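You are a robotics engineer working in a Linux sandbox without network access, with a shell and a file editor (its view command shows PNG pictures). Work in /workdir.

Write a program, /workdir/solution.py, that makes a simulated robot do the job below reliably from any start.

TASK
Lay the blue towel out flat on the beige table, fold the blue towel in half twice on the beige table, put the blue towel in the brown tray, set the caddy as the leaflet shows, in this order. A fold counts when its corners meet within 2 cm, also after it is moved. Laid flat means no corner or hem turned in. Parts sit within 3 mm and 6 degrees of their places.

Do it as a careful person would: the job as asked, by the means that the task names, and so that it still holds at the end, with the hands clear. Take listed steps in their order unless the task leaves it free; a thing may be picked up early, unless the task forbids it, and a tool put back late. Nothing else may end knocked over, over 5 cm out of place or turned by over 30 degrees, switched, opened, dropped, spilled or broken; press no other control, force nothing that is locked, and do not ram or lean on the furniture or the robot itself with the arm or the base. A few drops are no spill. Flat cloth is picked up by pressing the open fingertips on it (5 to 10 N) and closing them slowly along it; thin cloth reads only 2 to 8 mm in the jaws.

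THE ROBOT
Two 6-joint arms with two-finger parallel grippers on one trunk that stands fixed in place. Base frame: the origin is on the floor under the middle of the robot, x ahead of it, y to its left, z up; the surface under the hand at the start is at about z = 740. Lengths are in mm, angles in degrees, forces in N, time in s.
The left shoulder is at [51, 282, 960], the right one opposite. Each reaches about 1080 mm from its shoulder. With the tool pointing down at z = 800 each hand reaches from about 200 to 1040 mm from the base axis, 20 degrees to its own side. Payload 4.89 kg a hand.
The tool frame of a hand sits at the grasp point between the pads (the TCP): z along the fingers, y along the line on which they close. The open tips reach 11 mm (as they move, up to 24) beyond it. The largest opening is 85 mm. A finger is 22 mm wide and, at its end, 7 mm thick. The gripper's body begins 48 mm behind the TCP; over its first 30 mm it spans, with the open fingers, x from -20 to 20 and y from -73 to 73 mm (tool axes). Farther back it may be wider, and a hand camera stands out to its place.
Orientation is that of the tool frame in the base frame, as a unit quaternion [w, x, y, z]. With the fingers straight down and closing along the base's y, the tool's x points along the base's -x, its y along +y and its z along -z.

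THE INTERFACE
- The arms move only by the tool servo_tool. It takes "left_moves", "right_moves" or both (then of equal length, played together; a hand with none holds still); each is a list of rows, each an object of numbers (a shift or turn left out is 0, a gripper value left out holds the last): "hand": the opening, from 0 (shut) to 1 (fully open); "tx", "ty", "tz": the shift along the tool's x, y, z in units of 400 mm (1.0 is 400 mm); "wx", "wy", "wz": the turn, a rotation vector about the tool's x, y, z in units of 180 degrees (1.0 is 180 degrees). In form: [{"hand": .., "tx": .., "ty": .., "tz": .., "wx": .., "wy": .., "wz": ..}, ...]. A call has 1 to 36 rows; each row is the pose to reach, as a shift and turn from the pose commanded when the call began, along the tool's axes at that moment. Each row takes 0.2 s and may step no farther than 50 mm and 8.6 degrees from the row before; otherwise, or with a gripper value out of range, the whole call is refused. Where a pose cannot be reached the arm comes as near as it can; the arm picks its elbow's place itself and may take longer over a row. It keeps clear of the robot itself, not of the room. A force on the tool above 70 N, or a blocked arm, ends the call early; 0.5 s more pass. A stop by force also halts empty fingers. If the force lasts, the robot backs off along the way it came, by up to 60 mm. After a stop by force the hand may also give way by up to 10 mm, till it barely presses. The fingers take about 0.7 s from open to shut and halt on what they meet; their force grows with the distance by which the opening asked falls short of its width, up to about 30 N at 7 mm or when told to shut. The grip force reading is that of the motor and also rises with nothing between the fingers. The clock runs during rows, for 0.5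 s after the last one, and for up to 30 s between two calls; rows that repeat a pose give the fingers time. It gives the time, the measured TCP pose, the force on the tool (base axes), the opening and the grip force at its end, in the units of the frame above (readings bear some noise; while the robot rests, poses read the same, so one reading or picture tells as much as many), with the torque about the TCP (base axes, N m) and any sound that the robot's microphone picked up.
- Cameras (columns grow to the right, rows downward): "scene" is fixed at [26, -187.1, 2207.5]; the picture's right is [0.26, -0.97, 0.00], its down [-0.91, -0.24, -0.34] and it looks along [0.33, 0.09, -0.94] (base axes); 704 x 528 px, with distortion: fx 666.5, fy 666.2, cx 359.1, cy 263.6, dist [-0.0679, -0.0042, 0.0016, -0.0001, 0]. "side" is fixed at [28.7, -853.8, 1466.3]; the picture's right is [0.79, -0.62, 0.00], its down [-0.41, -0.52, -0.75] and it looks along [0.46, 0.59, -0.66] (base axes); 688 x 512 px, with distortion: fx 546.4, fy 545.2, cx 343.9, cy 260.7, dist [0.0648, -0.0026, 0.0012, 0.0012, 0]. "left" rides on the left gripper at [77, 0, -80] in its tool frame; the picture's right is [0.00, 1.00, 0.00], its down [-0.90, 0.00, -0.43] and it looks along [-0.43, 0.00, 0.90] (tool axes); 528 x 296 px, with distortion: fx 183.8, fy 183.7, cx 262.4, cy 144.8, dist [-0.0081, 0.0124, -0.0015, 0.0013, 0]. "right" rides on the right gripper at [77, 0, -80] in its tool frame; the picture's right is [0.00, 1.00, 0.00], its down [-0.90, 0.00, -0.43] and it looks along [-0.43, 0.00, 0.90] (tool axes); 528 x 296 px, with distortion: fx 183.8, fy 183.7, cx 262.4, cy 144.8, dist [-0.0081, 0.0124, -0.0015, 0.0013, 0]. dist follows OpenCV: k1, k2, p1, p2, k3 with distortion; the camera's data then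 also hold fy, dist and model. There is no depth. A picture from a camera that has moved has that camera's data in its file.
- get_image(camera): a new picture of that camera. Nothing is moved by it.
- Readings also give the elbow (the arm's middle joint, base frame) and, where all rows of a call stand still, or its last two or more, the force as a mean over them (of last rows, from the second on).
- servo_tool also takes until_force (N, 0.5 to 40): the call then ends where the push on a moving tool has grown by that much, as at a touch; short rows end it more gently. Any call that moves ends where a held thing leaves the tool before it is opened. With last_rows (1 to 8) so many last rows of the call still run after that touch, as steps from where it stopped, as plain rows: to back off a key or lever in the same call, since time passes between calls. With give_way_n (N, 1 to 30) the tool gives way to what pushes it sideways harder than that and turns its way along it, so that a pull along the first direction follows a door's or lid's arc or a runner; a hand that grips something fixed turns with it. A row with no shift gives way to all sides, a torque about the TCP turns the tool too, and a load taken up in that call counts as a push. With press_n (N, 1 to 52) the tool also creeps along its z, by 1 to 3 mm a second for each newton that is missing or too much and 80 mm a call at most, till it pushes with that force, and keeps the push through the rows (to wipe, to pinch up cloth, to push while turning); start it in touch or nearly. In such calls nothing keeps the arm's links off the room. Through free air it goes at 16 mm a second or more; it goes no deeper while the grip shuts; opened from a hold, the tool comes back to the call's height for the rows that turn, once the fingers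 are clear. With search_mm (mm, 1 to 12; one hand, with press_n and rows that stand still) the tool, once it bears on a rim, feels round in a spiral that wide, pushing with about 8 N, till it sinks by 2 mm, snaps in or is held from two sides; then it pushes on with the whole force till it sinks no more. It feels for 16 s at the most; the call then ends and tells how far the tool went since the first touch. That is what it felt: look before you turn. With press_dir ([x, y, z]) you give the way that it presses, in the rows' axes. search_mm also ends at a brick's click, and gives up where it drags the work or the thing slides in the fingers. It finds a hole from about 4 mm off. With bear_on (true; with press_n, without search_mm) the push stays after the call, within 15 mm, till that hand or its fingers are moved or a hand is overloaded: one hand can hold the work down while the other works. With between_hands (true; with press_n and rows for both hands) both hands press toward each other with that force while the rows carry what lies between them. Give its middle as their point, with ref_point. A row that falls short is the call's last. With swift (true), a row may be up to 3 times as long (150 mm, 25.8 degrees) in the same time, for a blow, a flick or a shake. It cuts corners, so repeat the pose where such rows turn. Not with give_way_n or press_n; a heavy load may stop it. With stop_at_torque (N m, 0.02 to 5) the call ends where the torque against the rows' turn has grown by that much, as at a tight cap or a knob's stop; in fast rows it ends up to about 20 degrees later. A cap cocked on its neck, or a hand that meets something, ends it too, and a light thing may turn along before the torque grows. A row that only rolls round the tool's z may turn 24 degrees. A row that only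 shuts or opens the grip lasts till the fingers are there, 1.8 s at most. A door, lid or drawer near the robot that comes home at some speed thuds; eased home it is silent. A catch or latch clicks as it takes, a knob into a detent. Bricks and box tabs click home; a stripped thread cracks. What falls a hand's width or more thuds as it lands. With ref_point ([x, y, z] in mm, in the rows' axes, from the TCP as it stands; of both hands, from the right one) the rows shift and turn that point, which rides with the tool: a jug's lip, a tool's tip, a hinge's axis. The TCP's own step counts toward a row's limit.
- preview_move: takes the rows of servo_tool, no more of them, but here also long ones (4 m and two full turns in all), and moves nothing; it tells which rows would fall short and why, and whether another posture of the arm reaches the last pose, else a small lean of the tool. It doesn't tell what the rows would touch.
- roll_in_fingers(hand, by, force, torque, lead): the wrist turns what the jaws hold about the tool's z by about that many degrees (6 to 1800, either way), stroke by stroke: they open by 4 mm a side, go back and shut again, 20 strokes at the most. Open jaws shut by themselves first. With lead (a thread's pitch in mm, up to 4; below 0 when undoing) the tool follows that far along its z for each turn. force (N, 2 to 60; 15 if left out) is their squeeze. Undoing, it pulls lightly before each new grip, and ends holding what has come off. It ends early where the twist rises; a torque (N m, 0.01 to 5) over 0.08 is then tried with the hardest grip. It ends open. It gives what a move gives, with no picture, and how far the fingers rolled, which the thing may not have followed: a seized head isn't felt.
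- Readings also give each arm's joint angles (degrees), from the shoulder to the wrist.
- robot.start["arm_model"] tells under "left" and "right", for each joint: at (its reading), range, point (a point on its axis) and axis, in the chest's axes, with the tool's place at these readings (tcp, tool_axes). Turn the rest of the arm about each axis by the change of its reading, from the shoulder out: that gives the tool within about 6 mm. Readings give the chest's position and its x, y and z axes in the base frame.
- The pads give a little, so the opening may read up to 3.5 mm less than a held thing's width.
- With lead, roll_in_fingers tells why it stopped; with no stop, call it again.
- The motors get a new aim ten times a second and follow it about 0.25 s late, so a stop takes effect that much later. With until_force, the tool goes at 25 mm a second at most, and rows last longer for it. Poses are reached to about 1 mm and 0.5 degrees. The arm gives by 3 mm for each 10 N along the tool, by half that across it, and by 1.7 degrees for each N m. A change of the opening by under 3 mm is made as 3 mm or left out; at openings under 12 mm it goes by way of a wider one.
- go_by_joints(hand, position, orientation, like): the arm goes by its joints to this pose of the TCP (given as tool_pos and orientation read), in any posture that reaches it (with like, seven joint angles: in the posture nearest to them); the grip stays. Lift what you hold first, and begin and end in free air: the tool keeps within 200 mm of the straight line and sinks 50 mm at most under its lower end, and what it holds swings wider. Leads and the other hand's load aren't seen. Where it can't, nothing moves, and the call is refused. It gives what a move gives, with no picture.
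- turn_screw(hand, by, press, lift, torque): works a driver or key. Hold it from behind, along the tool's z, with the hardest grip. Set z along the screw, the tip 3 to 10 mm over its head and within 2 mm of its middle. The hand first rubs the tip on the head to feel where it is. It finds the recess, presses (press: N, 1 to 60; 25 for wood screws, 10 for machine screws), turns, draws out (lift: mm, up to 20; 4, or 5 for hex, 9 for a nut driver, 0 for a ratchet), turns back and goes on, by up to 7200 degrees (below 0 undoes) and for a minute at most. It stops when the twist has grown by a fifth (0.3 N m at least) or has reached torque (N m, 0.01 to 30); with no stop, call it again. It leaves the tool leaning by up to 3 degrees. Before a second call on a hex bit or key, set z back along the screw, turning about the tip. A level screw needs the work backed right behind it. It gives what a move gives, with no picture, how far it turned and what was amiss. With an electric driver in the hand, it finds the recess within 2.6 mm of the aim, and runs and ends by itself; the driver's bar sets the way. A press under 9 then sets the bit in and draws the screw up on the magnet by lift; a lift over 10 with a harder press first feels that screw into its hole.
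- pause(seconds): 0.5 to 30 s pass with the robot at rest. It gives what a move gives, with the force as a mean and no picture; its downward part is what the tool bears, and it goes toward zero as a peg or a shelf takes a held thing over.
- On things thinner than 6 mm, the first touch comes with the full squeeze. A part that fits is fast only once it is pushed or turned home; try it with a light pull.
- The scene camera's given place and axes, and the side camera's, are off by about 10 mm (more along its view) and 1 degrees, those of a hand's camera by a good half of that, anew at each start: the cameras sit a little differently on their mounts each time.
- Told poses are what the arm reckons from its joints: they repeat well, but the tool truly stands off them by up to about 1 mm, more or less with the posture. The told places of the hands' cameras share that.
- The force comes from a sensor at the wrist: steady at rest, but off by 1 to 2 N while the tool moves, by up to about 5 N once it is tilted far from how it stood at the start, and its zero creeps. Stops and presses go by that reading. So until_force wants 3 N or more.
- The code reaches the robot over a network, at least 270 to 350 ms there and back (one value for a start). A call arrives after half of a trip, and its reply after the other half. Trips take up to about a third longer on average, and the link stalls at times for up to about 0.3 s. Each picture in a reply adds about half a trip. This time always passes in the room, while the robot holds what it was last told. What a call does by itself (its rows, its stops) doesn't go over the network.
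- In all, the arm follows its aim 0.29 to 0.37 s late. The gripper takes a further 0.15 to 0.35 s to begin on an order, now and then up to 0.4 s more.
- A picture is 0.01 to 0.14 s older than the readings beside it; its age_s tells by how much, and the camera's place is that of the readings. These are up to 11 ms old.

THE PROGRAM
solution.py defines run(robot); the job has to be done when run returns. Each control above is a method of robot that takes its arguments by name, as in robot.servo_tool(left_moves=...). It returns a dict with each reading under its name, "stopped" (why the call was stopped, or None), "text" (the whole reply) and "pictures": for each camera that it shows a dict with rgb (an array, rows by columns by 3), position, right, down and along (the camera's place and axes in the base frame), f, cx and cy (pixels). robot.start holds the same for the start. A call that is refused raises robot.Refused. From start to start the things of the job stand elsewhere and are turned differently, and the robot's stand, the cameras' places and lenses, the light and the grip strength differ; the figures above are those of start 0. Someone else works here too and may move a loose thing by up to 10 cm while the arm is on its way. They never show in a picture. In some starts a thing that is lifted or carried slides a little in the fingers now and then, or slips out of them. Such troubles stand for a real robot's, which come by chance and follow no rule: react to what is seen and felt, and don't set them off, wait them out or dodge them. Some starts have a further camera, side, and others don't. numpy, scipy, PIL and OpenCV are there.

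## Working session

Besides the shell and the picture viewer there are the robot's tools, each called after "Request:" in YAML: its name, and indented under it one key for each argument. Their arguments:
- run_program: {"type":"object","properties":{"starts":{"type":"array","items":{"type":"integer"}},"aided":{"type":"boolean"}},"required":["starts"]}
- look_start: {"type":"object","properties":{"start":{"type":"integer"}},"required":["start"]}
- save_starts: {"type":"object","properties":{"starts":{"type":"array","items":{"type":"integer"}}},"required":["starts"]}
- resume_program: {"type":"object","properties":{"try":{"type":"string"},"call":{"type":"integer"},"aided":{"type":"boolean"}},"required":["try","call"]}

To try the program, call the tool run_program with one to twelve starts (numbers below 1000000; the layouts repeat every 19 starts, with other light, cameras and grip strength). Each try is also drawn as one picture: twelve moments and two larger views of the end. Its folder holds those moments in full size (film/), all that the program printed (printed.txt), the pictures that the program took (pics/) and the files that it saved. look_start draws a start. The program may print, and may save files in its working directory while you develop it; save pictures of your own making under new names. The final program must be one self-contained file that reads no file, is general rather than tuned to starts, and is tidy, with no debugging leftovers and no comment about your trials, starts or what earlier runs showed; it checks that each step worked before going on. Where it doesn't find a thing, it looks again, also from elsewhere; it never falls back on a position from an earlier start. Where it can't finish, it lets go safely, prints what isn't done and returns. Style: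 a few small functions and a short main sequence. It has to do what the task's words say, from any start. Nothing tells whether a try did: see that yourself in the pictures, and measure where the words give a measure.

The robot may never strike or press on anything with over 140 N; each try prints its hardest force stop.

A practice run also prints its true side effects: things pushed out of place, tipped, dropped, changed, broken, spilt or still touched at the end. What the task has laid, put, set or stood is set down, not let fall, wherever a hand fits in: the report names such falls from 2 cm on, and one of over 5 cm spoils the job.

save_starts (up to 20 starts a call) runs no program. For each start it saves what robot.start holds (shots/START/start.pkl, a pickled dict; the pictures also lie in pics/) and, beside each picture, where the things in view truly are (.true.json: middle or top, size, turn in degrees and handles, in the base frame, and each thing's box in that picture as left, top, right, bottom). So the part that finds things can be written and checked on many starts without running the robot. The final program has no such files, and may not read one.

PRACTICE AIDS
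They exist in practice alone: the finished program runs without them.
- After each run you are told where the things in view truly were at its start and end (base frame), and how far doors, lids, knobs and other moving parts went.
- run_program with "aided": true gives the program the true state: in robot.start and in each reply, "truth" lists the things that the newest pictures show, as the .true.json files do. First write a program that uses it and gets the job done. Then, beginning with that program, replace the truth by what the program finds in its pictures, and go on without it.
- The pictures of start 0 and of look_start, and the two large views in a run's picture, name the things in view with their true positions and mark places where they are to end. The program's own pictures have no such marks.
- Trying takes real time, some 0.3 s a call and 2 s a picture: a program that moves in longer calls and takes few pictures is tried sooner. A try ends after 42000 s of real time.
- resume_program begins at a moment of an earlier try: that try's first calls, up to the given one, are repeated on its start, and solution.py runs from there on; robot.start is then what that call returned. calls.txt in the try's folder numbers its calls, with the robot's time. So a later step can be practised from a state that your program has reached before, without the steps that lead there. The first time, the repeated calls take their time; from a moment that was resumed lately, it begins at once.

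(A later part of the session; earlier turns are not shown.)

```bash
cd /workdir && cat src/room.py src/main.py
```

```text
# ---------------------------------------------------------------- the room

TRAVEL_Z = 900.0
TABLE_LENGTH, TOWEL_WIDTH, TOWEL_LENGTH = 1290.0, 270.0, 455.0
PARTS = (MUG, JAR, LID, DISH, SOAP)


def in_reach(hand, place, least=360, most=780):
    return ARM_BASE[hand] + along(bearing(hand, place)) * np.clip(distance(hand, place), least, most)


def table_corners(view):
    """The least and the greatest x and y of the table top in a view."""
    chart = Chart((700, 0), 1100, 5.0)
    top = ndimage.binary_opening(view.plan(view.masks["beige"], chart, TABLE_Z) > 0.5, iterations=4)
    labels = ndimage.label(ndimage.binary_dilation(top, iterations=10))[0]
    if top.sum() < 4000:
        raise Trouble("the table is not in view")
    return np.percentile(chart.grid[top & (labels == np.bincount(labels[top]).argmax())], [0.3, 99.7], axis=0)


class Room:
    """The robot and what it has found out about the table."""

    def __init__(self, robot):
        self.rig = Rig(robot)
        self.mounts = {hand: np.zeros(6) for hand in HANDS}
        self.poses, self.feet = {}, dict.fromkeys((CADDY, TRAY, *PARTS), TABLE_Z)
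        self.table = self.zone = self.open_corner = None
        self.beige, self.shunned, self.sag = {}, [], 0.0

    def look(self, hand):
        view = View(self.rig.picture(hand), self.beige.get(hand), self.rig.width(hand))
        self.beige[hand] = view.beige
        return view.mounted(self.mounts[hand])

    def travel(self, hand, place, z, yaw=None, width=None):
        """Take an empty hand over the things on the table to a new place."""
        here = self.rig.aim[hand].pos
        path = [Pose(at(here, TRAVEL_Z))] * int(here[2] < TRAVEL_Z - 10)
        path += [upright(place, max(z, TRAVEL_Z), yaw, width)] + [upright(place, z)] * int(z < TRAVEL_Z)
        self.rig.reach({hand: path}, hold=1)

    def look_from(self, hand, place, z, yaw=0.0):
        self.travel(hand, place, z, yaw, OPEN)
        return self.look(hand)

    def nearer_hand(self, *places):
        return min(HANDS, key=lambda hand: max(distance(hand, place) for place in places))

    def post(self, hand):
        """Where a hand overlooks its own side of the table."""
        return in_reach(hand, (self.table[0, 0] + 170, self.table[:, 1].mean() + SIDE[hand] * 380))

    def stand_by(self, hand):
        """Take a hand out of the other one's way."""
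        place = in_reach(hand, (430, self.table[:, 1].mean() + SIDE[hand] * 530), 330)
        if size(self.rig.aim[hand].pos - at(place, 1050)) > 20:
            self.travel(hand, place, 1050, 0.0)

    def overviews(self, hand):
        """Views of this hand's side of the table, from one place after another."""
        for shift, yaw in (((0, 0), 0), ((60, 210), 0), ((-40, -150), -30), ((100, -260), 0), ((40, 60), 30)):
            yield self.look_from(hand, in_reach(hand, self.post(hand) + np.multiply(shift, (1, SIDE[hand]))), 1100, yaw * SIDE[hand])

    def search(self, hand, shape):
        """Look for a thing all over the table."""
        views = []
        for view in self.overviews(hand):
            views.append(view)
            least = 0.85 if shape in PARTS and len(views) < 4 else 0.55
            pose = spot(views, shape, self.poses.get(shape, at(self.post(hand), 0)), 700, self.feet[shape], least)
            if pose is not None:
                return pose
        raise Trouble(f"the {shape.name} is not to be found")

    def locate(self, hand, shape, yaw, z=TRAVEL_Z):
        """Find a thing's exact pose from above it, and search for it if it is no longer there."""
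        for _ in range(4):
            old = self.poses[shape]
            pose = spot([self.look_from(hand, old, z, yaw)], shape, old, 160, self.feet[shape])
            self.poses[shape] = self.search(hand, shape) if pose is None else pose
            if pose is not None and size(pose[:2] - old[:2]) < 25:
                return pose
        raise Trouble(f"the {shape.name} is not clearly seen")

    def calibrate(self, hand, shape, z):
        """Find a thing and, by looking at it from all round, how the hand's camera sits."""
        for _ in range(3):
            pose = self.poses[shape] = self.search(hand, shape)
            views = [self.look(hand)]
            for yaw, rise, lean in ((-70, 0, 0), (-25, 110, 18), (20, 0, 0), (75, 50, 0)):
                place = pose[:2] + along(yaw) * (20 - 5 * lean)
                self.rig.move({hand: [Pose(at(place, z + rise), yaw, along(yaw) * lean)]}, hold=1)
                views.append(self.look(hand))
            error = mount_error(views, shape, pose)
            if error is not None:
                self.mounts[hand] = error
                return [view.mounted(error) for view in views]
        raise Trouble(f"the {hand} camera's views of the {shape.name} disagree")


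def footprint(room, shape):
    return posed(shape.points, room.poses[shape], 0)[:, :2]


def gap_to_hull(places, place):
    """How far a place is from the hull of some others; below 0 within it."""
    return -cv2.pointPolygonTest(cv2.convexHull(places.astype(np.float32)), tuple(map(float, place)), True)


def gap_to(room, shape, place):
    return gap_to_hull(footprint(room, shape), place)


def back_limit(room):
    """The x beyond which the hands might meet the leaflet, which stands behind the caddy."""
    return footprint(room, CADDY)[:, 0].max()


def survey(room):
    """Find the table and everything on it, and choose where the towel is to lie."""
    room.table = table_corners(View(room.rig.picture("scene")))
    room.rig.move({hand: [Pose(at(room.rig.aim[hand].pos, 1100)), upright(room.post(hand), 1100)] for hand in HANDS})
    views = room.calibrate("right", TRAY, 990)
    room.poses[TRAY] = spot(views, TRAY, room.poses[TRAY], 50, least=0)
    room.stand_by("right")
    views = room.calibrate("left", CADDY, 910)
    room.poses[CADDY] = facing_the_mug(views[3], spot(views, CADDY, room.poses[CADDY], 50, least=0))
    views += itertools.islice(room.overviews("left"), 3)
    for shape in PARTS:
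        pose = spot(views, shape, at(room.post("left"), 0), 600)
        room.poses[shape] = room.search("left", shape) if pose is None else pose
    edge = table_corners(room.look_from("left", in_reach("left", room.post("left") - (110, 60)), 1100))
    room.table[0], room.table[1, 1] = (edge[0, 0], edge[1, 1] - TABLE_LENGTH), edge[1, 1]
    room.zone = towel_zone(room)


def nearest_x(y, half):
    """How near to the robot both hands get, fingers down, this far to either side of y."""
    return max(ARM_BASE[h][0] + math.sqrt(max(NEAREST ** 2 - (y + SIDE[h] * half - ARM_BASE[h][1]) ** 2, 0)) for h in HANDS)


def towel_zone(room):
    """The middle of the flat towel: between tray and caddy, and as near the robot as the arms can work."""
    y = (footprint(room, TRAY)[:, 1].max() + footprint(room, CADDY)[:, 1].min()) / 2 + 8
    return np.array([max(room.table[0, 0] + 45, nearest_x(y, 200) - 30) + TOWEL_WIDTH / 2, y])


# ---------------------------------------------------------------- the job

def leave(room):
    """Set down whatever a hand still holds, and take both hands clear."""
    rig = room.rig
    for hand in HANDS:
        if rig.width(hand) > rig.aim[hand].width + 1.5:
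            rig.go(hand, at(rig.aim[hand].pos, TABLE_Z + 30), speed=50, until_force=5)
            rig.go(hand, width=OPEN, hold=1)
    for hand in HANDS * (room.table is not None):
        with contextlib.suppress(Trouble):
            room.stand_by(hand)


def run(robot):
    room = Room(robot)
    steps = {survey: "finding the things", clear_the_zone: "making room for the towel",
             stow_towel: "folding the towel and putting it in the tray", set_caddy: "setting the caddy"}
    try:
        for step in list(steps):
            step(room)
            print("DONE", steps[step], "t=%.0f" % room.rig.state["time"], corners_now(room.rig))
            del steps[step]
        print("The job is done.")
    except Trouble as trouble:
        print(f"Stopped, as {trouble}. Not done: {', '.join(steps.values())}.")
    leave(room)
```

```bash
cd /workdir && cat src/parts.py
```

```text
# ---------------------------------------------------------------- the caddy's parts

# span: what the jaws close on; tips: the fingertips' height above the foot; turn: the hand's yaw from the part's
# length; side: how far to the hand's left the part's middle lies; play: how much wider the jaws open.
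Grip = namedtuple("Grip", "span tips turn side play")
GRIPS = {MUG: Grip(56, 48, 0, 0, 20), JAR: Grip(48, 34, 0, 0, 20), LID: Grip(15, 15, 0, 0, 20),
         DISH: Grip(4, 13, 0, 27, 20), SOAP: Grip(73, 13, 90, 0, 12)}
ANY_YAW = np.arange(-90, 91, 15)
SEAT_DEPTH = 10.0
# A part is carried this much higher over other things than over the table, in case it slides down in the fingers.
SLIDE = 20.0


def hand_place(shape, pose, yaw):
    return pose[:2] - across(along(yaw)) * GRIPS[shape].side


def hand_height(shape, foot):
    return foot + GRIPS[shape].tips + tip_reach(GRIPS[shape].span)


def relief(room, without):
    """A chart of the table's left side, and how high things stand at and close around its places."""
    chart = Chart(room.post("left"), 600, 3.0)
    heights = np.full(chart.grid.shape[:2], TABLE_Z)
    for shape in {CADDY, *PARTS} - {without}:
        outline = cv2.convexHull(chart.cell(footprint(room, shape))[:, ::-1].round().astype(np.int32))
        heights = np.maximum(heights, cv2.fillConvexPoly(np.zeros_like(heights), outline, room.feet[shape] + shape.height))
    return chart, ndimage.grey_dilation(heights, 5)


def hand_points(shape, play):
    """The underside of fingers and knuckles, from the foot of the part between them."""
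    grip = GRIPS[shape]
    jaw = (grip.span + play) / 2
    return np.concatenate([lifted(np.mgrid[-x:x:5j, -y:y:15j].reshape(2, -1).T - (0, grip.side), z)
                           for x, y, z in ((11, jaw + 8, grip.tips), (20, jaw + 33, grip.tips + 25))])


def roomy_yaw(room, shape, place, yaws, wish):
    """Of these yaws, one that leaves the fingers room round a part at this place, and is near the wished one."""
    chart, heights = relief(room, shape)

    def cost(yaw):
        points = posed(hand_points(shape, GRIPS[shape].play), at(place, yaw), room.feet[shape])
        return np.sum(chart.read(heights, points) > points[:, 2]) + abs(yaw - wish) / 100
    return min((yaw for yaw in yaws if abs(yaw) <= 120), key=cost)


def best_yaw(room, shape, wish):
    """The yaw with which to take a part."""
    pose = room.poses[shape]
    return roomy_yaw(room, shape, pose, ANY_YAW if shape.round else wrap(pose[2] + GRIPS[shape].turn + np.array([0, 180])), wish)


def pick(room, shape, wish):
    """Take a part with the left hand."""
    rig, grip, room.sag = room.rig, GRIPS[shape], 0.0
    for _ in range(5):
        yaw = best_yaw(room, shape, wish)
        pose, foot = room.locate("left", shape, yaw, room.feet[shape] + shape.height + 80), room.feet[shape]
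        yaw = best_yaw(room, shape, yaw)
        place = hand_place(shape, pose, yaw)
        rig.go("left", at(place, foot + shape.height + 32), yaw, np.zeros(2), grip.span + grip.play, hold=1)
        if is_gone(room.look("left"), shape, pose, foot):
            continue
        if not rig.go("left", at(place, hand_height(shape, foot)), until_force=6):
            rig.go("left", width=grip.span + 4, jaw_speed=50)
            rig.go("left", width=max(grip.span - 12, 0))
            say(rig, "grip " + shape.name, ["left"])
            if holds(rig, shape):
                return
            rig.go("left", width=grip.span + grip.play)
        say(rig, "nogrip %.1f" % hand_height(shape, foot), ["left"])
        rig.go("left", at(place, foot + shape.height + 80))
    raise Trouble(f"the {shape.name} could not be gripped")


def holds(rig, shape):
    return max(GRIPS[shape].span - 6, 1.5) < rig.width("left") < GRIPS[shape].span + 4


def low_way(room, shape, start, end):
    """The way between two poses (x, y, yaw) that keeps a part lowest, as poses and heights of its foot."""
    chart, heights = relief(room, shape)
    heights += SLIDE * (heights > TABLE_Z)
    body = lifted(posed(shape.points, (0, 0, GRIPS[shape].turn), 0)[:, :2], 0)
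    bulk, ways = np.r_[body, body / 2, hand_points(shape, 0) + UP * SLIDE], []
    for shift in itertools.product(range(-120, 121, 30), repeat=2):
        via = (start + end) / 2 + at(shift, 0)
        over_table = np.all(via[:2] > room.table[0] + 50) and np.all(via[:2] < (room.poses[CADDY][0] + 30, room.table[1, 1] - 50))
        if not any(shift) or over_table and via[1] > min(start[1], end[1]) and 330 < distance("left", via) < 880:
            poses = np.r_[np.linspace(start, via, 12, endpoint=False), np.linspace(via, end, 13)]
            points = np.array([posed(bulk, pose, 0) for pose in poses])
            feet = ndimage.maximum_filter1d((chart.read(heights, points) - points[..., 2]).max(1), 3) + 10
            ways.append((np.sum((feet - TABLE_Z) ** 2) * (size((via - start)[:2]) + size((end - via)[:2])), poses, feet))
    return min(ways, key=lambda way: way[0])[1:]


def carry(room, shape, target, yaw):
    """Bring the held part over its target. Returns whether it arrived there in the hand."""
    rig = room.rig
    poses, feet = low_way(room, shape, held_pose(rig, shape), at(target, yaw))
    path = [Pose(at(hand_place(shape, pose, pose[2]), hand_height(shape, foot + room.sag)), pose[2])
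            for pose, foot in zip(poses, feet)]
    print("CARRY", shape.name, poses[12], (feet - TABLE_Z).round())
    return not rig.move({"left": path}, speed=120, hold=1) and holds(rig, shape)


def held_pose(rig, shape):
    """Where the part in the left hand is, and the hand's yaw."""
    aim = rig.aim["left"]
    return at(aim.pos[:2] + across(along(aim.yaw)) * GRIPS[shape].side, aim.yaw)


def lower(room, shape, foot):
    """Lower the held part till it touches. Returns by how much its foot then stands above this height."""
    rig = room.rig
    rest = at(rig.aim["left"].pos, hand_height(shape, foot))
    rig.go("left", at(rest, min(rest[2] + 24 + SLIDE + room.sag, rig.aim["left"].pos[2])), speed=120)
    rig.go("left", rest - UP * 6, speed=20, until_force=4)
    say(rig, "down %.1f" % (rig.position("left")[2] - rest[2]), ["left"])
    return rig.position("left")[2] - rest[2]


def insert(room, shape, foot):
    """Lower the held part into its seat, and feel for that if it stops on the rim. Returns whether it is in."""
    rig, gap = room.rig, lower(room, shape, foot)
    if 3.5 < gap < SEAT_DEPTH + 4 and shape is not SOAP:
        rig.go("left", hold=2, press_n=8, search_mm=5)
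        gap = rig.position("left")[2] - hand_height(shape, foot)
        say(rig, "sought %.1f" % gap, ["left"])
    room.sag = max(gap, 0)
    return gap < 3.5


def release(room, shape, pose, foot):
    rig = room.rig
    rig.go("left", width=min(GRIPS[shape].span + 12, OPEN), jaw_speed=60, hold=1)
    rig.go("left", at(rig.aim["left"].pos, max(foot + shape.height + 80, rig.aim["left"].pos[2])), speed=150)
    room.poses[shape], room.feet[shape] = pose, foot


def set_down(room, shape, pose, yaw):
    """Stand the held part on the table; if it has left the hand, note where that was."""
    if holds(room.rig, shape) and carry(room, shape, pose, yaw):
        lower(room, shape, TABLE_Z)
    release(room, shape, at(held_pose(room.rig, shape), pose[2]), TABLE_Z)


def zone_border(room, shape):
    """The least y at which a part is out of the way of the towel and of the hands that work on it."""
    return room.zone[1] + (355 if shape.height > 40 else 325)


def parking_place(room, shape):
    """The roomiest spot of bare table beyond the towel's zone that the left arm reaches well."""
    view = next(room.overviews("left"))
    chart = Chart(room.post("left"), 400, 5.0)
    bare = view.plan(view.masks["beige"], chart, TABLE_Z) > 0.5
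    x, y = np.moveaxis(chart.grid, -1, 0)
    gaps = ndimage.distance_transform_edt(bare | (y < zone_border(room, shape) - 20)) * chart.step
    reach = np.linalg.norm(chart.grid - ARM_BASE["left"], axis=-1)
    fits = (y > zone_border(room, shape) + 10 + shape.length / 2) & (x < back_limit(room)) & (reach > 310) & (reach < 850)
    merit = np.where(fits, np.minimum(gaps, 75) - np.linalg.norm(chart.grid - room.poses[shape][:2], axis=-1) / 100, 0)
    if merit.max() < shape.length / 2:
        raise Trouble(f"there is no room to put the {shape.name} aside")
    return chart.place(np.unravel_index(merit.argmax(), merit.shape))


def clear_the_zone(room):
    """Put the parts that stand in the towel's way aside."""
    for shape in PARTS * 3:
        if footprint(room, shape)[:, 1].min() < zone_border(room, shape):
            place = parking_place(room, shape)
            pick(room, shape, 0)
            yaw = roomy_yaw(room, shape, place, ANY_YAW, room.rig.aim["left"].yaw)
            set_down(room, shape, at(place, yaw - GRIPS[shape].turn), yaw)


def seat(room, shape):
    """Where the leaflet puts a part: its pose, the height of its foot, and the yaw of the hand that sets it."""
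    caddy, floor = room.poses[CADDY], TABLE_Z + CADDY.height - SEAT_DEPTH
    yaw = wrap(caddy[2])
    offset = {MUG: MUG_SEAT, JAR: JAR_SEAT, LID: JAR_SEAT, DISH: DISH_SEAT, SOAP: DISH_SEAT}[shape]
    foot = floor + {LID: JAR.height - 7, SOAP: 12}.get(shape, 0)
    return at(caddy[:2] + along(yaw) * offset, yaw - 90), foot, yaw - 90 * (shape is DISH)


def caddy_stands(room):
    """Whether the caddy's outline is still where it was last seen."""
    view, pose = room.look("left"), np.r_[room.poses[CADDY], 0]
    gaps = misfit(view, CADDY, silhouette(view, CADDY, pose, TABLE_Z), pose, TABLE_Z)
    print("HOVER", np.sum(np.abs(gaps) < 3), len(gaps))
    return np.sum(np.abs(gaps) < 3) > 0.6 * len(gaps)


def is_seated(room, shape):
    """Look at the caddy, and tell whether the part sits in its place."""
    room.locate("left", CADDY, 0, 940)
    target, foot, _ = seat(room, shape)
    view = room.look_from("left", target, 940, 0)
    if shape is LID:
        print("SET lid", np.mean(view.masks["brown"][covered(view, LID, target, foot) > 0]))
        return np.mean(view.masks["brown"][covered(view, LID, target, foot) > 0]) > 0.8
    pose = spot([view], shape, target, 20, foot)
    print("SET", shape.name, "off", pose is not None and (pose - target).round(1), spot.share, "target", target.round(1), truth(room.rig, TRUE[shape.name]), truth(room.rig, TRUE["caddy"]))
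    return pose is not None and size((pose - target)[:2]) < 3 and (shape.round or abs(pose[2] - target[2]) < 5)


def set_part(room, shape):
    """Put a part in its place in the caddy; if it doesn't go in, stand it back and take it anew."""
    for attempt in range(6):
        target, foot, yaw = seat(room, shape)
        pick(room, shape, yaw)
        origin, origin_yaw = room.poses[shape], room.rig.aim["left"].yaw
        if carry(room, shape, target, yaw) and (attempt > 1 or caddy_stands(room)) and insert(room, shape, foot):
            release(room, shape, target, foot)
        else:
            set_down(room, shape, origin, origin_yaw)
        if is_seated(room, shape):
            room.poses[shape], room.feet[shape], _ = seat(room, shape)
            return
    raise Trouble(f"the {shape.name} could not be set in its place")


def set_caddy(room):
    """Set the parts in the leaflet's order, and see that the topmost ones have stayed in their places."""
    room.stand_by("right")
    room.locate("left", CADDY, 0, 940)
    for shape in PARTS:
        set_part(room, shape)
    for shape in (MUG, LID, SOAP):
        if not is_seated(room, shape):
            set_part(room, shape)
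```

```bash
cd /workdir && cat src/shapes.py src/base.py
```

```text
# ---------------------------------------------------------------- rigid things

def ring(length, width, radius, z):
    """A rounded rectangle at height z, its length along x."""
    angles = np.radians(np.arange(4)[:, None] * 90 + np.linspace(0, 90, 9))
    corners = np.array([(1, 1), (-1, 1), (-1, -1), (1, -1)])[:, None] * (length / 2 - radius, width / 2 - radius)
    return lifted((corners + radius * np.stack([np.cos(angles), np.sin(angles)], -1)).reshape(-1, 2), z)


class Shape:
    """A thing's colour and its hull, as rings (length, width, corner radius, height) above its foot."""

    def __init__(self, name, colour, *rings):
        self.name, self.colour = name, colour
        self.points = np.concatenate([ring(*r) for r in rings])
        self.length, self.width, _, self.height = np.max(rings, 0)
        self.round = self.length == self.width


MUG = Shape("mug", "white", (54, 54, 27, 2), (56, 56, 28, 20), (56, 56, 28, 90.5))
JAR = Shape("bud jar", "teal", (45, 45, 22.5, 2), (48, 48, 24, 40), (48, 48, 24, 70))
LID = Shape("jar lid", "brown", (48, 48, 24, 7), (48, 48, 24, 12.5), (15, 15, 7.5, 29))
DISH = Shape("soap dish", "white", (85, 55, 17, 4), (88, 58, 19, 22))
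SOAP = Shape("soap", "pink", (63, 33, 12, 0), (73, 43, 18, 7), (73, 43, 18, 20), (63, 33, 12, 24))
CADDY = Shape("caddy", "brown", (234, 110, 1, 0), (234, 110, 1, 18))
TRAY = Shape("tray", "brown", (310, 220, 10, 5), (310, 220, 10, 35))
MUG_SEAT, JAR_SEAT, DISH_SEAT = 77.5, 0.0, -77.0
RIM = 100


def posed(points, pose, foot):
    cos, sin = along(pose[2])
    return points @ np.array([[cos, sin, 0], [-sin, cos, 0], [0, 0, 1]]) + at(pose, foot)


def silhouette(view, shape, pose, foot):
    """The points of a shape that make its outline in this view, as far as the view is clear."""
    pixels = view.pixels(posed(shape.points, pose, foot))
    hull = cv2.convexHull(pixels.astype(np.float32), returnPoints=False)[:, 0]
    hull = np.r_[hull, hull[0]]
    run = np.r_[0, np.cumsum(np.linalg.norm(np.diff(pixels[hull], axis=0), axis=1))]
    points = np.stack([np.interp(np.linspace(0, run[-1], RIM, endpoint=False), run, c) for c in shape.points[hull].T], -1)
    return points[sample(view.clear, view.pixels(posed(points, pose, foot))) > 0.99]


def misfit(view, shape, points, pose, foot):
    """By how many pixels these outline points miss the edge of the thing's colour; pose[3] allows for blur."""
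    return sample(view.edges(shape.colour), view.pixels(posed(points, pose, foot))) - pose[3]


def best_fit(residuals_for, values):
    """Robust least squares from coarse to fine; the outlines are renewed for each round."""
    for scale in (4.0, 1.5, 0.7):
        values = optimize.least_squares(residuals_for(values), values, loss="cauchy", f_scale=scale, max_nfev=25, xtol=1e-5).x
    return values


def fit(view, shape, guess, foot):
    """The pose (x, y, turn) near the guess that suits the picture best, and the blur that goes with it."""
    def residuals_for(start):
        points = silhouette(view, shape, start, foot)
        return lambda pose: np.r_[(pose - [*start[:3], 0]) * (0.02, 0.02, 0.02, 0.8), misfit(view, shape, points, pose, foot)]
    return best_fit(residuals_for, np.array([*guess[:3], 0.0]))


def agreement(view, shape, pose, foot):
    """The share of the thing's outline that the view bears out."""
    gaps = misfit(view, shape, silhouette(view, shape, pose, foot), pose, foot)
    inside = covered(view, shape, pose, foot) * view.clear > 0
    likely = abs(pose[3]) < 2.5 and np.sum(view.masks[shape.colour] & inside) > 0.25 * inside.sum()
    return np.sum(np.abs(gaps) < 1.2) / RIM * likely


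def covered(view, shape, pose, foot):
    """The pixels that a thing would cover."""
    hull = cv2.convexHull(view.pixels(posed(shape.points, pose, foot)).round().astype(np.int32))
    return cv2.fillConvexPoly(np.zeros(view.clear.shape, np.uint8), hull, 1)


def blobs(view, shape, foot):
    """Rough poses of the patches that have the thing's colour and about its size."""
    labels = ndimage.label(view.edges(shape.colour) < -1)[0]
    for label in np.flatnonzero(np.bincount(labels.ravel())[1:] > 30) + 1:
        pixels = np.argwhere(labels == label)[:, ::-1]
        middle, sides, turn = cv2.minAreaRect(view.on_level(pixels, foot + shape.height / 2).astype(np.float32))
        guess = np.array([*middle, turn + 90 * (sides[0] < sides[1])])
        if 0.4 < len(pixels) / (covered(view, shape, guess, foot).sum() + 1) < 1.6:
            yield guess


def spot(views, shape, near, within, foot=TABLE_Z, least=0.65):
    """Search views for a thing near a pose. Returns its pose, or None."""
    poses = [fit(view, shape, guess, foot) for view in views for guess in [near, *blobs(view, shape, foot)]
             if size(guess[:2] - near[:2]) < within]
    shares = [sorted(agreement(view, shape, pose, foot) for view in views)[-3:] for pose in poses]
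    best = np.argmax(np.sum(shares, 1))
    spot.share = shares[best]
    if max(shares[best]) < least:
        return None
    return at(poses[best], near[2] + wrap(poses[best][2] - near[2], 180))


def is_gone(view, shape, pose, foot):
    """Whether bare table shows where the thing should be."""
    inside = cv2.erode(covered(view, shape, pose, foot), np.ones((5, 5))) * view.clear > 0
    return np.sum(inside & view.masks["beige"]) > 0.2 * inside.sum()


def facing_the_mug(view, caddy):
    """The caddy's pose with its x toward the mug's recess: the rims of the recesses are dark."""
    def rim_light(pose):
        rim = ring(DISH.width, DISH.length, 19, CADDY.height) + (DISH_SEAT, 0, 0)
        light = view.rgb.mean(-1)
        return np.mean(sample(ndimage.grey_opening(-light, 9) + light, view.pixels(posed(rim, pose, TABLE_Z))))
    return min((caddy, caddy + (0, 0, 180)), key=rim_light)


def mount_error(views, shape, guess):
    """How a hand camera truly sits: the shift and turn with which all its views agree on a thing. None if they don't."""
    def residuals_for(start):
        rims = [silhouette(view.mounted(start[:6]), shape, start[6:], TABLE_Z) for view in views]
        return lambda x: np.concatenate([x[:6] / (6, 6, 6, 0.6, 0.6, 0.6), (x - start) * 0.02] + [
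            misfit(view.mounted(x[:6]), shape, rim, x[6:], TABLE_Z) for view, rim in zip(views, rims)])
    values = best_fit(residuals_for, np.r_[np.zeros(6), guess, 0])
    mount_error.info = np.mean(np.abs(residuals_for(values)(values)) < 1), values[9]
    return values[:6] if np.mean(np.abs(residuals_for(values)(values)) < 1) > 0.8 else None
"""Lay the towel flat, fold it twice, put it in the tray, and set the caddy as its leaflet shows.

The hand cameras find the things by colour and outline. Each step is checked by eye or by feel, and done anew if it failed.
Lengths are in mm and angles in degrees, in the robot's base frame.
"""
import contextlib
import copy
import itertools
import math
from collections import namedtuple

import cv2
import numpy as np
from scipy import ndimage, optimize, spatial
from scipy.spatial.transform import Rotation

HANDS = ("left", "right")
SIDE = {"left": 1, "right": -1}
OTHER = {"left": "right", "right": "left"}
ARM_BASE = {"left": np.array([60.0, 420.0]), "right": np.array([60.0, -420.0])}
UP = np.array([0.0, 0.0, 1.0])
TABLE_Z = 740.0
OPEN = 85.0
NEAREST = 285.0


class Trouble(Exception):
    """A step that could not be done."""


# ---------------------------------------------------------------- geometry

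def size(v):
    return float(np.linalg.norm(v))


def unit(v):
    return np.asarray(v, float) / max(size(v), 1e-9)


def at(xy, z):
    return np.array([xy[0], xy[1], z], float)


def lifted(places, z):
    return np.concatenate([places, np.full_like(places[..., :1], z)], -1)


def heading(v):
    return math.degrees(math.atan2(v[1], v[0]))


def along(angle):
    return np.array([math.cos(math.radians(angle)), math.sin(math.radians(angle))])


def across(v):
    return np.array([-v[1], v[0]])


def wrap(angle, period=360.0):
    return (angle + period / 2) % period - period / 2


def rotation(degrees):
    return Rotation.from_rotvec(np.radians(degrees)).as_matrix()


def tool_axes(yaw, lean):
    """Fingers down, turned by yaw, then swung so that the tips lean along the level vector lean (degrees)."""
    return rotation([lean[1], -lean[0], 0]) @ rotation(UP * yaw) @ np.diag([-1.0, 1.0, -1.0])


def tip_reach(width):
    """How far the fingertips stand beyond the TCP at this opening."""
    return 24.0 - 57.15 + math.sqrt(57.15 ** 2 - (width / 2 - 5.5) ** 2)


def bearing(hand, point):
    return heading(np.asarray(point[:2]) - ARM_BASE[hand])


def distance(hand, point):
    return size(np.asarray(point[:2]) - ARM_BASE[hand])


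def reaches(hand, pos, lean):
    """Whether the wrist is then neither too near the arm's base nor too far from the shoulder."""
    wrist = pos - 242 * tool_axes(0, lean)[:, 2]
    cos, sin = along(lean @ along(bearing(hand, wrist)))
    out = math.sqrt(max(distance(hand, wrist) ** 2 - 127 ** 2, 0)) - 100 * cos
    return distance(hand, wrist) >= NEAREST - 3 and math.hypot(out, wrist[2] - 100 * sin - 960) < 795


def lean_to_reach(hand, pos, lean):
    """The lean nearest to the wished one with which the arm reaches this point."""
    leans = (lean + along(bearing(hand, pos)) * extra for extra in sorted(range(-45, 76), key=abs))
    return next((other for other in leans if reaches(hand, pos, other)), lean)


# ---------------------------------------------------------------- motion

Pose = namedtuple("Pose", "pos yaw lean width", defaults=(None,) * 4)


def upright(place, z, yaw=None, width=None):
    return Pose(at(place, z), yaw, np.zeros(2), width)


class Rig:
    """The robot, moved by poses in the base frame. A pose's fields left as None keep their value."""

    def __init__(self, robot):
        self.robot = robot
        self.state = dict(robot.start)
        self.aim = {h: Pose(yaw=0.0, width=OPEN) for h in HANDS}
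        self.aim = {h: self.commanded(h) for h in HANDS}

    def position(self, hand):
        return np.array(self.state[hand + "_tool_pos"], float)

    def axes(self, hand):
        return Rotation.from_quat(np.roll(self.state[hand + "_orientation"], -1)).as_matrix()

    def width(self, hand):
        return self.state[hand + "_gripper_width"]

    def force(self, hand):
        return np.array(self.state[hand + "_contact_force"], float)

    def commanded(self, hand):
        """The pose that the motors aim at: the measured one, less what the arm gives under load."""
        axes, last = self.axes(hand), self.aim[hand]
        push = axes.T @ self.force(hand)
        give = axes @ (push * (0.15, 0.15, 0.3)) * (size(push) > 3)
        lean = unit(axes[:2, 2]) * math.degrees(math.atan2(size(axes[:2, 2]), -axes[2, 2]))
        yaw = heading(rotation([-lean[1], lean[0], 0]) @ -axes[:, 0])
        return Pose(self.position(hand) - give, last.yaw + wrap(yaw - last.yaw), lean, last.width)

    def legs(self, hand, poses):
        chain = [self.aim[hand]]
        for pose in poses:
            full = Pose(*(old if new is None else np.array(new, float) for old, new in zip(chain[-1], pose)))
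            chain.append(full if pose.pos is None else full._replace(lean=lean_to_reach(hand, full.pos, full.lean)))
        return list(zip(chain, chain[1:]))

    def rows(self, hand, steps):
        origin, axes = self.commanded(hand).pos, self.axes(hand)
        rows = []
        for step in steps:
            shift = axes.T @ (step.pos - origin) / 400
            spin = Rotation.from_matrix(axes.T @ tool_axes(step.yaw, step.lean)).as_rotvec() / math.pi
            values = [*shift, *spin, np.clip(step.width / OPEN, 0, 1)]
            rows.append(dict(zip(("tx", "ty", "tz", "wx", "wy", "wz", "hand"), map(float, values))))
        return rows

    def move(self, paths, speed=210.0, jaw_speed=500.0, hold=0, **options):
        """Take the hands through their lists of poses together. Returns why they fell short, or None."""
        legs = {h: self.legs(h, poses) for h, poses in paths.items()}
        counts = [max(row_count(a, b, speed, jaw_speed) for a, b in group) for group in zip(*legs.values())]
        steps = {h: [Pose(*(x + (y - x) * k / n for x, y in zip(a, b))) for (a, b), n in zip(legs[h], counts) for k in range(1, n + 1)]
                 for h in legs}
        for first in range(0, sum(counts) + hold, 36):
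            part = {h: (s + s[-1:] * hold)[first:first + 36] for h, s in steps.items()}
            try:
                self.state.update(self.robot.servo_tool(**{h + "_moves": self.rows(h, s) for h, s in part.items()}, **options))
            except self.robot.Refused as refusal:
                self.aim.update({h: self.commanded(h) for h in part})
                return f"a move was refused ({refusal})"
            why = self.settle({h: s[-1] for h, s in part.items()}, "press_n" in options)
            if why:
                return why
        return None

    def settle(self, goals, pressed):
        """Note where the hands stand after a call, and tell why if that is not at their goals."""
        why = self.state["stopped"]
        for hand in HANDS:
            goal = self.aim[hand] = goals.get(hand, self.aim[hand])
            true = self.commanded(hand)
            short = size(true.pos - goal.pos) > 7 or size([true.yaw - goal.yaw, *(true.lean - goal.lean)]) > 3
            if short or hand in goals and (pressed or self.state["stopped"]):
                self.aim[hand] = true._replace(yaw=wrap(true.yaw))
            if short and hand in goals and not pressed:
                why = why or f"the {hand} arm fell short"
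        return why

    def reach(self, paths, **options):
        """Move through free air, where falling short is a trouble."""
        why = self.move(paths, **options)
        if why:
            raise Trouble(why)

    def go(self, hand, pos=None, yaw=None, lean=None, width=None, **options):
        return self.move({hand: [Pose(pos, yaw, lean, width)]}, **options)

    def picture(self, camera):
        self.state.update(self.robot.get_image(camera=camera))
        return self.state["pictures"][camera]


def row_count(a, b, speed, jaw_speed):
    swing = size([b.yaw - a.yaw, size(b.lean - a.lean)])
    return max(1, math.ceil(max(size(b.pos - a.pos) / speed, swing / 36, abs(b.width - a.width) / jaw_speed) / 0.2 - 1e-6))
```

```bash
cd /workdir && cat src/towel.py src/cloth.py
```

```text
# ---------------------------------------------------------------- handling the towel

# How far inside the cloth's edge the inner finger stands for lifting, and the outer one outside it.
LIFT_DEPTH, OVERREACH = 42.0, 13.0
LAY_Z = TABLE_Z + 34
LAYER, MAX_TILT = 3.3, 24.0
# No new attempt with the towel is begun after so many seconds.
PATIENCE = 3000.0


def has_cloth(rig, hand):
    return rig.aim[hand].width < 1 and rig.width(hand) > 1.5


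def haul(rig, paths, speed=150, **options):
    """Move hands that hold the towel through their lists of poses."""
    why = rig.move(paths, speed=speed, **options)
    if not all(has_cloth(rig, hand) for hand in paths):
        raise Trouble("the towel slipped out of the fingers")
    if why and "until_force" not in options:
        raise Trouble(why)


def clearance(room, place):
    """How far a place is from the tray's wall, from the other things and from the table's front edge."""
    return min(abs(gap_to(room, TRAY, place) + 4) - 4, place[0] - room.table[0, 0] + 10,
               *(gap_to(room, shape, place) for shape in (CADDY, *PARTS)))


def has_room(room, place, inward):
    """Whether the fingers get down on both sides of this place of the towel's edge."""
    return min(clearance(room, place + inward * depth) for depth in np.linspace(-OVERREACH - 4, LIFT_DEPTH + 4, 4)) > 13


def can_pinch(room, hand, tip):
    """Whether a tip lies free, is reached with the fingers about upright, and hasn't been tried in vain."""
    swerve = lean_to_reach(hand, at(tip.place + tip.inward * 20, TABLE_Z + 20), tip.inward * 3) - tip.inward * 3
    tried = any(size(tip.place - place) < 25 for place in room.shunned)
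    return has_room(room, tip.place, tip.inward) and abs(swerve @ tip.inward) < 5 and size(swerve) < 15 and not tried


def pinch_yaw(inward, turn=0.0):
    """The yaw with which the jaws close along a direction, and which allows a later turn."""
    return min(wrap(heading(inward) + np.array([90, -90])), key=lambda yaw: max(abs(yaw), abs(yaw + turn)))


def fingertip_at(hand, point, side, width, lean):
    """The pose that has the tip of the finger on this side at a point, with the fingers leaning so if they can."""
    def tcp(lean):
        return point - rotation([lean[1], -lean[0], 0]) @ at(side * width / 2, -tip_reach(width))
    lean = lean_to_reach(hand, tcp(lean), lean)
    return Pose(tcp(lean), None, lean, width)


def astride(hand, place, inward, width, thickness):
    """The pose with the inner fingertip on a place of the cloth, and the outer one on the table beside it."""
    tilt = inward * min(math.degrees(thickness / (width + 7)), MAX_TILT)
    return fingertip_at(hand, at(place, TABLE_Z + thickness), inward, width, tilt)


def gather(rig, hand, first, *rest):
    """Press the open fingertips on the cloth at the first pose, and close them through the others."""
    rig.reach({hand: [first._replace(pos=at(first.pos, 850)), Pose(first.pos + UP * 32)]})
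    rig.go(hand, first.pos - UP * 12, speed=50, until_force=4)
    say(rig, "touch %.1f" % (rig.position(hand)[2] - first.pos[2]), [hand])
    rest = [pose._replace(pos=pose.pos + rig.aim[hand].pos - first.pos) for pose in rest]
    rig.move({hand: [*rest, Pose(width=0)]}, speed=22, press_n=7)
    rig.go(hand, rig.position(hand) + UP * 12, speed=60)
    say(rig, "shut", [hand])
    if has_cloth(rig, hand) and rig.state[hand + "_grasp_force"] < 12:
        rig.move({hand: [Pose(width=3.3), Pose(width=0)]})
        say(rig, "again", [hand])
    peek(rig, "shut", hand)
    return has_cloth(rig, hand)


def grasp_cloth(rig, hand, edge, inward, depth, layers=1):
    """Stand the fingertips astride the cloth's edge, and draw the outer one up to the inner one."""
    widths = np.linspace(depth + OVERREACH, 6 + 6 * layers, 4)
    return gather(rig, hand, *(astride(hand, edge + inward * depth, inward, width, layers * LAYER) for width in widths))


def pinch(room, hand, place, inward, yaw=None, depth=LIFT_DEPTH, layers=1, find=None):
    """Look closely at the towel's edge, and pinch it at the tip there, or at the place that find picks."""
    if not has_room(room, place, inward):
        raise Trouble("there is no room for the fingers at the towel's edge")
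    for _ in range(3):
        cloth = Cloth(room, room.look_from(hand, place, TRAVEL_Z, pinch_yaw(inward) if yaw is None else yaw), TABLE_Z + layers * LAYER)
        place = find(cloth) if find else cloth.tip_near(place)
        if grasp_cloth(room.rig, hand, place, inward, depth, layers):
            return place
        let_go(room.rig, {hand: -inward / 2})
        layers += layers < 1
    room.shunned.append(place)
    raise Trouble("the fingers catch no cloth")


def let_go(rig, strokes):
    """Open the hands and stroke what they held outward, so that it falls flat."""
    rig.move({hand: [Pose(width=max(30, rig.width(hand) + 22))] for hand in strokes}, hold=1)
    rig.move({hand: [upright(rig.aim[hand].pos[:2] + way * 40, rig.aim[hand].pos[2] + rise) for rise in (12, 90)]
              for hand, way in strokes.items()}, speed=120)


def draw(room, hand, way):
    """Hoist the towel in one hand, and draw it along the table toward that hand's side through a list of (y, z)."""
    here = room.rig.aim[hand].pos
    lane = [upright(in_reach(hand, room.zone + (-45, SIDE[hand] * y), 300, 960), z, 0) for y, z in way]
    haul(room.rig, {hand: [upright(here, max(here[2], 900)), *lane]}, speed=180)


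def lay_down(room, hand):
    """Lay the towel that hangs from one hand lengthwise on the table."""
    room.stand_by(OTHER[hand])
    draw(room, hand, ((-100, 1200), (-230, 1280), (-215, 1170), (0, 1075), (140, 950), (205, LAY_Z + 35)))
    let_go(room.rig, {hand: np.zeros(2)})


def put_down(room, trouble):
    """After a mishap: bring what the hands still hold back to the table, and take them away."""
    rig = room.rig
    print(f"Beginning again with the towel, as {trouble}.")
    for hand in sorted(HANDS, key=lambda hand: rig.aim[hand].pos[2]):
        if has_cloth(rig, hand) and rig.aim[hand].pos[2] > 850 and not has_cloth(rig, OTHER[hand]):
            with contextlib.suppress(Trouble):
                lay_down(room, hand)
        rig.go(hand, width=max(50, rig.width(hand)), hold=2)
    for hand in HANDS:
        with contextlib.suppress(Trouble):
            room.stand_by(hand)


def abreast(middle, span, way, yaws):
    """Paths for both hands, a span apart to either side of a middle, through a list of (x shift, z)."""
    return {hand: [upright(middle + (x, SIDE[hand] * span / 2), z, yaws[hand]) for x, z in way] for hand in HANDS}


def stretch(room, yaws):
    """Raise the towel between both hands and draw it taut. Returns the hands' span."""
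    rig = room.rig
    haul(rig, {hand: [upright(rig.aim[hand].pos, max(rig.aim[hand].pos[2], 850))] for hand in HANDS})
    haul(rig, abreast(room.zone, 350, [(0, 1060)], yaws))
    haul(rig, abreast(room.zone, 560, [(0, 1060)], yaws), until_force=3)
    say(rig, "taut %.0f" % size(rig.position("left") - rig.position("right")))
    peek(rig, "taut")
    return size(rig.position("left") - rig.position("right"))


def lay_out(room, yaws, way=1):
    """Lay the towel down from both hands: flat if they hold a long hem, else doubled, with its corners showing."""
    span = stretch(room, yaws)
    room.shunned.clear()
    if -115 < span - TOWEL_LENGTH < -15:
        path = [(min(way * x, 175), z) for x, z in ((-205, 1022), (-105, 972), (75, 800), (110, LAY_Z))]
        haul(room.rig, abreast(room.zone, span - 14, path, yaws))
        let_go(room.rig, {hand: unit((way, SIDE[hand] * 0.8)) for hand in HANDS})
    else:
        middle, span = room.zone + (0, 32), min(span - 40, 415)
        near = max(-110, nearest_x(middle[1], span / 2) + 25 - middle[0])
        haul(room.rig, abreast(middle, span, [(130, 1040), (100, 950), (near + 25, 810), (near, LAY_Z + 5)], yaws))
        let_go(room.rig, {hand: along(SIDE[hand] * 90) for hand in HANDS})


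def take_any_tip(room, hand, cloth, open_corner):
    """Pinch the towel at the top layers' corner if it is folded, else at a sharp tip, else where it is broadest."""
    tips = [tip for tip in cloth.tips() if can_pinch(room, hand, tip) and tip.place[0] < back_limit(room)]
    peeled = [tip for tip in tips if open_corner is not None and size(tip.place - open_corner) < 60]
    if tips:
        tip = min(peeled or tips, key=lambda tip: tip.share + SIDE[hand] * tip.place[1] / 2000)
        print("TIP", "peel" * bool(peeled), tip, len(tips))
        pinch(room, hand, tip.place, tip.inward, layers=-(cloth.spread < 0.4) if peeled else 1)
        return
    depth = ndimage.distance_transform_edt(cloth.mask)[cloth.mask] * cloth.chart.step
    _, place = max(zip(depth[::20], cloth.points[::20]), key=lambda pair: min(pair[0], clearance(room, pair[1]) - 30))
    room.travel(hand, place, TRAVEL_Z, 0)
    if not grasp_cloth(room.rig, hand, place - (0, 14), along(90), LIFT_DEPTH):
        raise Trouble("the fingers catch no cloth")


def lay_from_tip(room, cloth, open_corner):
    """Trail the towel from one hand and take its hindmost corner with the other. Returns whether both laid it down."""
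    holder = room.nearer_hand(room.zone)
    taker, side = OTHER[holder], SIDE[holder]
    take_any_tip(room, holder, cloth, open_corner)
    room.shunned.clear()
    draw(room, holder, ((-190, 1150), (-230, 1310), (-215, 1275), (255, 1085)))
    peek(room.rig, "trailed")
    trailed = Cloth(room, room.look_from(taker, room.zone + (-45, -side * 100), 950))
    tip = min(trailed.tips(), key=lambda tip: side * tip.place[1], default=None)
    print("TRAILING", tip, tip and size(tip.place - room.rig.position(holder)[:2]))
    if tip is None or size(tip.place - room.rig.position(holder)[:2]) < 210:
        lay_down(room, holder)
        return False
    pinch(room, taker, tip.place, tip.inward)
    lay_out(room, dict.fromkeys(HANDS, 0))
    return True


def long_hem(room, cloth, doubled, open_corner):
    """The two corners, right and left, of a long hem that lies on top; None if there is none to take."""
    hems = []
    for right, left in itertools.combinations(sorted(cloth.tips(0.41), key=lambda tip: tip.place[1]), 2):
        hem = left.place - right.place
        slant = abs(heading(hem) - 90)
        opens = open_corner is not None and min(size(tip.place - open_corner) for tip in (right, left)) < 60
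        if -65 < size(hem) - TOWEL_LENGTH < 25 and slant < 60 and (cloth.spread > 0.75 or doubled and slant > 19 or opens):
            shown = cloth.edge_share(right.place, left.place)
            print("HEM", right, left, round(size(hem)), round(slant), round(shown, 2), can_pinch(room, "right", right), can_pinch(room, "left", left))
            if shown > 0.5 and can_pinch(room, "right", right) and can_pinch(room, "left", left):
                merit = shown - abs(size(hem) - TOWEL_LENGTH) / 300 - right.share - left.share
                hems.append((merit, {"right": right, "left": left}))
    return max(hems, key=lambda hem: hem[0], default=(0, None))[1]


def lay_from_hem(room, cloth, hem, layers):
    """Lift the towel by the corners of a long hem, and draw it out flat behind them."""
    edge = hem["left"].place - hem["right"].place
    turn = 90 - heading(edge)
    for hand in HANDS:
        pinch(room, hand, hem[hand].place, hem[hand].inward, pinch_yaw(hem[hand].inward, turn), layers=layers)
    way = np.sign((cloth.points.mean(0) - hem["left"].place) @ across(edge))
    lay_out(room, {hand: room.rig.aim[hand].yaw + turn for hand in HANDS}, way)


def lay_flat(room):
    """Spread the towel till it is seen to lie flat and free. Returns its corners."""
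    doubled = False
    for _ in range(25):
        if room.rig.state["time"] > PATIENCE:
            raise Trouble("the towel has taken too long")
        open_corner, room.open_corner = room.open_corner, None
        try:
            cloth = see_towel(room, room.zone, 1120)
            if lies_flat(cloth) and min(clearance(room, corner) for corner in cloth.corners().reshape(4, 2)) > 3:
                return cloth.corners()
            hem, doubled = long_hem(room, cloth, doubled, open_corner), False
            if hem:
                lay_from_hem(room, cloth, hem, int(open_corner is None))
            else:
                doubled = lay_from_tip(room, cloth, open_corner)
        except Trouble as trouble:
            put_down(room, trouble)
    raise Trouble("the towel could not be laid flat")


# ---------------------------------------------------------------- seeing the towel

# A pointed place of the towel's outline: where it is, which way the cloth lies, and the share of cloth around it.
Tip = namedtuple("Tip", "place inward share")


class Cloth:
    """The towel on the table, as one view shows it."""

    def __init__(self, room, view, z=TABLE_Z + 4):
        self.view, self.z, self.chart = view, z, Chart(room.zone, 620, 2.0)
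        on_table = np.all((self.chart.grid > room.table[0] - 60) & (self.chart.grid < room.table[1] - 10), -1)
        labels = ndimage.label((view.plan(view.masks["blue"], self.chart, z) > 0.5) & on_table)[0]
        if np.count_nonzero(labels) < 300:
            raise Trouble("the towel is not in view")
        self.mask = ndimage.binary_fill_holes(labels == np.bincount(labels[labels > 0]).argmax())
        self.points, self.outline = self.chart.grid[self.mask], self.chart.outline(self.mask)
        self.margin = ndimage.distance_transform_edt(view.plan(view.clear, self.chart, z) > 0.99) * self.chart.step
        self.whole = self.margin[self.mask].min() > 22
        self.middle = (self.points.min(0) + self.points.max(0)) / 2
        self.spread = len(self.points) * self.chart.step ** 2 / (TOWEL_WIDTH * TOWEL_LENGTH)

    def tips(self, bluntest=0.38):
        disc = cv2.getStructuringElement(cv2.MORPH_ELLIPSE, (27, 27))
        shares = self.chart.read(cv2.filter2D(self.mask.astype(float), -1, disc / disc.sum()), self.outline)
        shares += np.arange(len(shares)) * 1e-9
        pointed = (shares == ndimage.minimum_filter1d(shares, 41, mode="wrap")) & (shares < bluntest)
        pointed &= self.chart.read(self.margin, self.outline) > 20
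        return [Tip(place, unit(self.points[np.linalg.norm(self.points - place, axis=1) < 50].mean(0) - place), share)
                for place, share in zip(self.outline[pointed], shares[pointed])]

    def tip_near(self, place):
        """The tip nearest to a place, or else the nearest place of the outline."""
        for places in ([tip.place for tip in self.tips(0.41)], self.outline):
            nearest = min(places, key=lambda other: size(other - place), default=place + 99)
            if size(nearest - place) < 35:
                return nearest
        raise Trouble("the towel is no longer where it was")

    def box(self):
        """The corners of the least rectangle round the towel (near and far, each right and left) and its sides."""
        box = cv2.minAreaRect(self.outline.astype(np.float32))
        corners = cv2.boxPoints(box)
        right, left = (pair[pair[:, 0].argsort()] for pair in corners[corners[:, 1].argsort()].reshape(2, 2, 2))
        return np.stack([right, left], 1), np.sort(box[1]) + self.chart.step

    def fill(self):
        """The share of its box that the towel covers."""
        return self.spread * TOWEL_WIDTH * TOWEL_LENGTH / self.box()[1].prod()

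    def notch(self):
        """How deep the deepest notch of the outline is."""
        return -min(gap_to_hull(self.outline, place) for place in self.outline)

    def corner(self, place, inwards):
        """The square corner that just holds the layers near a place; inwards are the two ways along its sides."""
        rim = self.outline[np.linalg.norm(self.outline - place, axis=1) < 45]
        if len(rim) < 15:
            raise Trouble("the towel shows no corner where one should be")
        return np.linalg.solve(inwards, np.percentile(rim @ np.transpose(inwards), 4, axis=0))

    def corners(self):
        """The towel's own corners, in the order of its box's."""
        box = self.box()[0]
        return np.array([[self.corner(box[i, k], sides_from(box, i, k)) for k in (0, 1)] for i in (0, 1)])

    def edge_share(self, a, b):
        """How much of the way between two places shows a hem, as outline or as a dark line."""
        light = np.log(cv2.GaussianBlur(self.view.rgb[..., 2].astype(np.float32), (0, 0), 0.7) + 2)
        dark = self.view.plan(ndimage.grey_closing(light, 7) - light, self.chart, self.z)
        rim = ndimage.binary_dilation(self.mask, iterations=2) & ~ndimage.binary_erosion(self.mask, iterations=2)
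        line = np.maximum(ndimage.maximum_filter(np.clip(dark / 0.15, 0, 1), 3) * self.mask, rim)
        s, offsets = np.linspace(0.05, 0.95, 60)[:, None, None], np.arange(-40, 41, 2.0)[:, None]
        total = np.zeros(len(offsets))
        for row in self.chart.read(line, a + (b - a) * s + across(unit(b - a)) * offsets):
            total = ndimage.maximum_filter1d(total, 3) + row
        return total.max() / len(s)


def sides_from(corners, i, k):
    """The ways from one corner along the towel's length and along its width."""
    return np.array([unit(corners[i, 1 - k] - corners[i, k]), unit(corners[1 - i, k] - corners[i, k])])


def lookout(hand, place, z):
    """A place for the hand to look straight down from: as near this one as it reaches, else toward its own side."""
    places = np.linspace(place, (place[0] - 160, ARM_BASE[hand][1]), 13)
    return next((other for other in places if reaches(hand, at(other, z), np.zeros(2))), place)


def see_towel(room, place, z, thickness=4):
    """Look at the whole towel from above, with the other hand out of the way."""
    hand, cloth = room.nearer_hand(place), None
    room.stand_by(OTHER[hand])
    for height in (z, z + 80, 1200, 1260):
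        with contextlib.suppress(Trouble):
            cloth = Cloth(room, room.look_from(hand, lookout(hand, place, height), height), TABLE_Z + thickness)
            if cloth.whole:
                break
            place = cloth.middle
    if cloth is None:
        raise Trouble("the towel is not to be found")
    return cloth


def lies_flat(cloth):
    """Whether the towel shows its full size, with all four corners and no hem turned in."""
    gaps = [min((size(tip.place - corner) for tip in cloth.tips(0.40)), default=np.inf) for corner in cloth.box()[0].reshape(4, 2)]
    print("FLAT?", cloth.box()[1], "%.3f" % cloth.spread, np.round(gaps), [round(t.share, 2) for t in cloth.tips(0.42)])
    return cloth.spread > 0.985 and max(gaps) < 22
```

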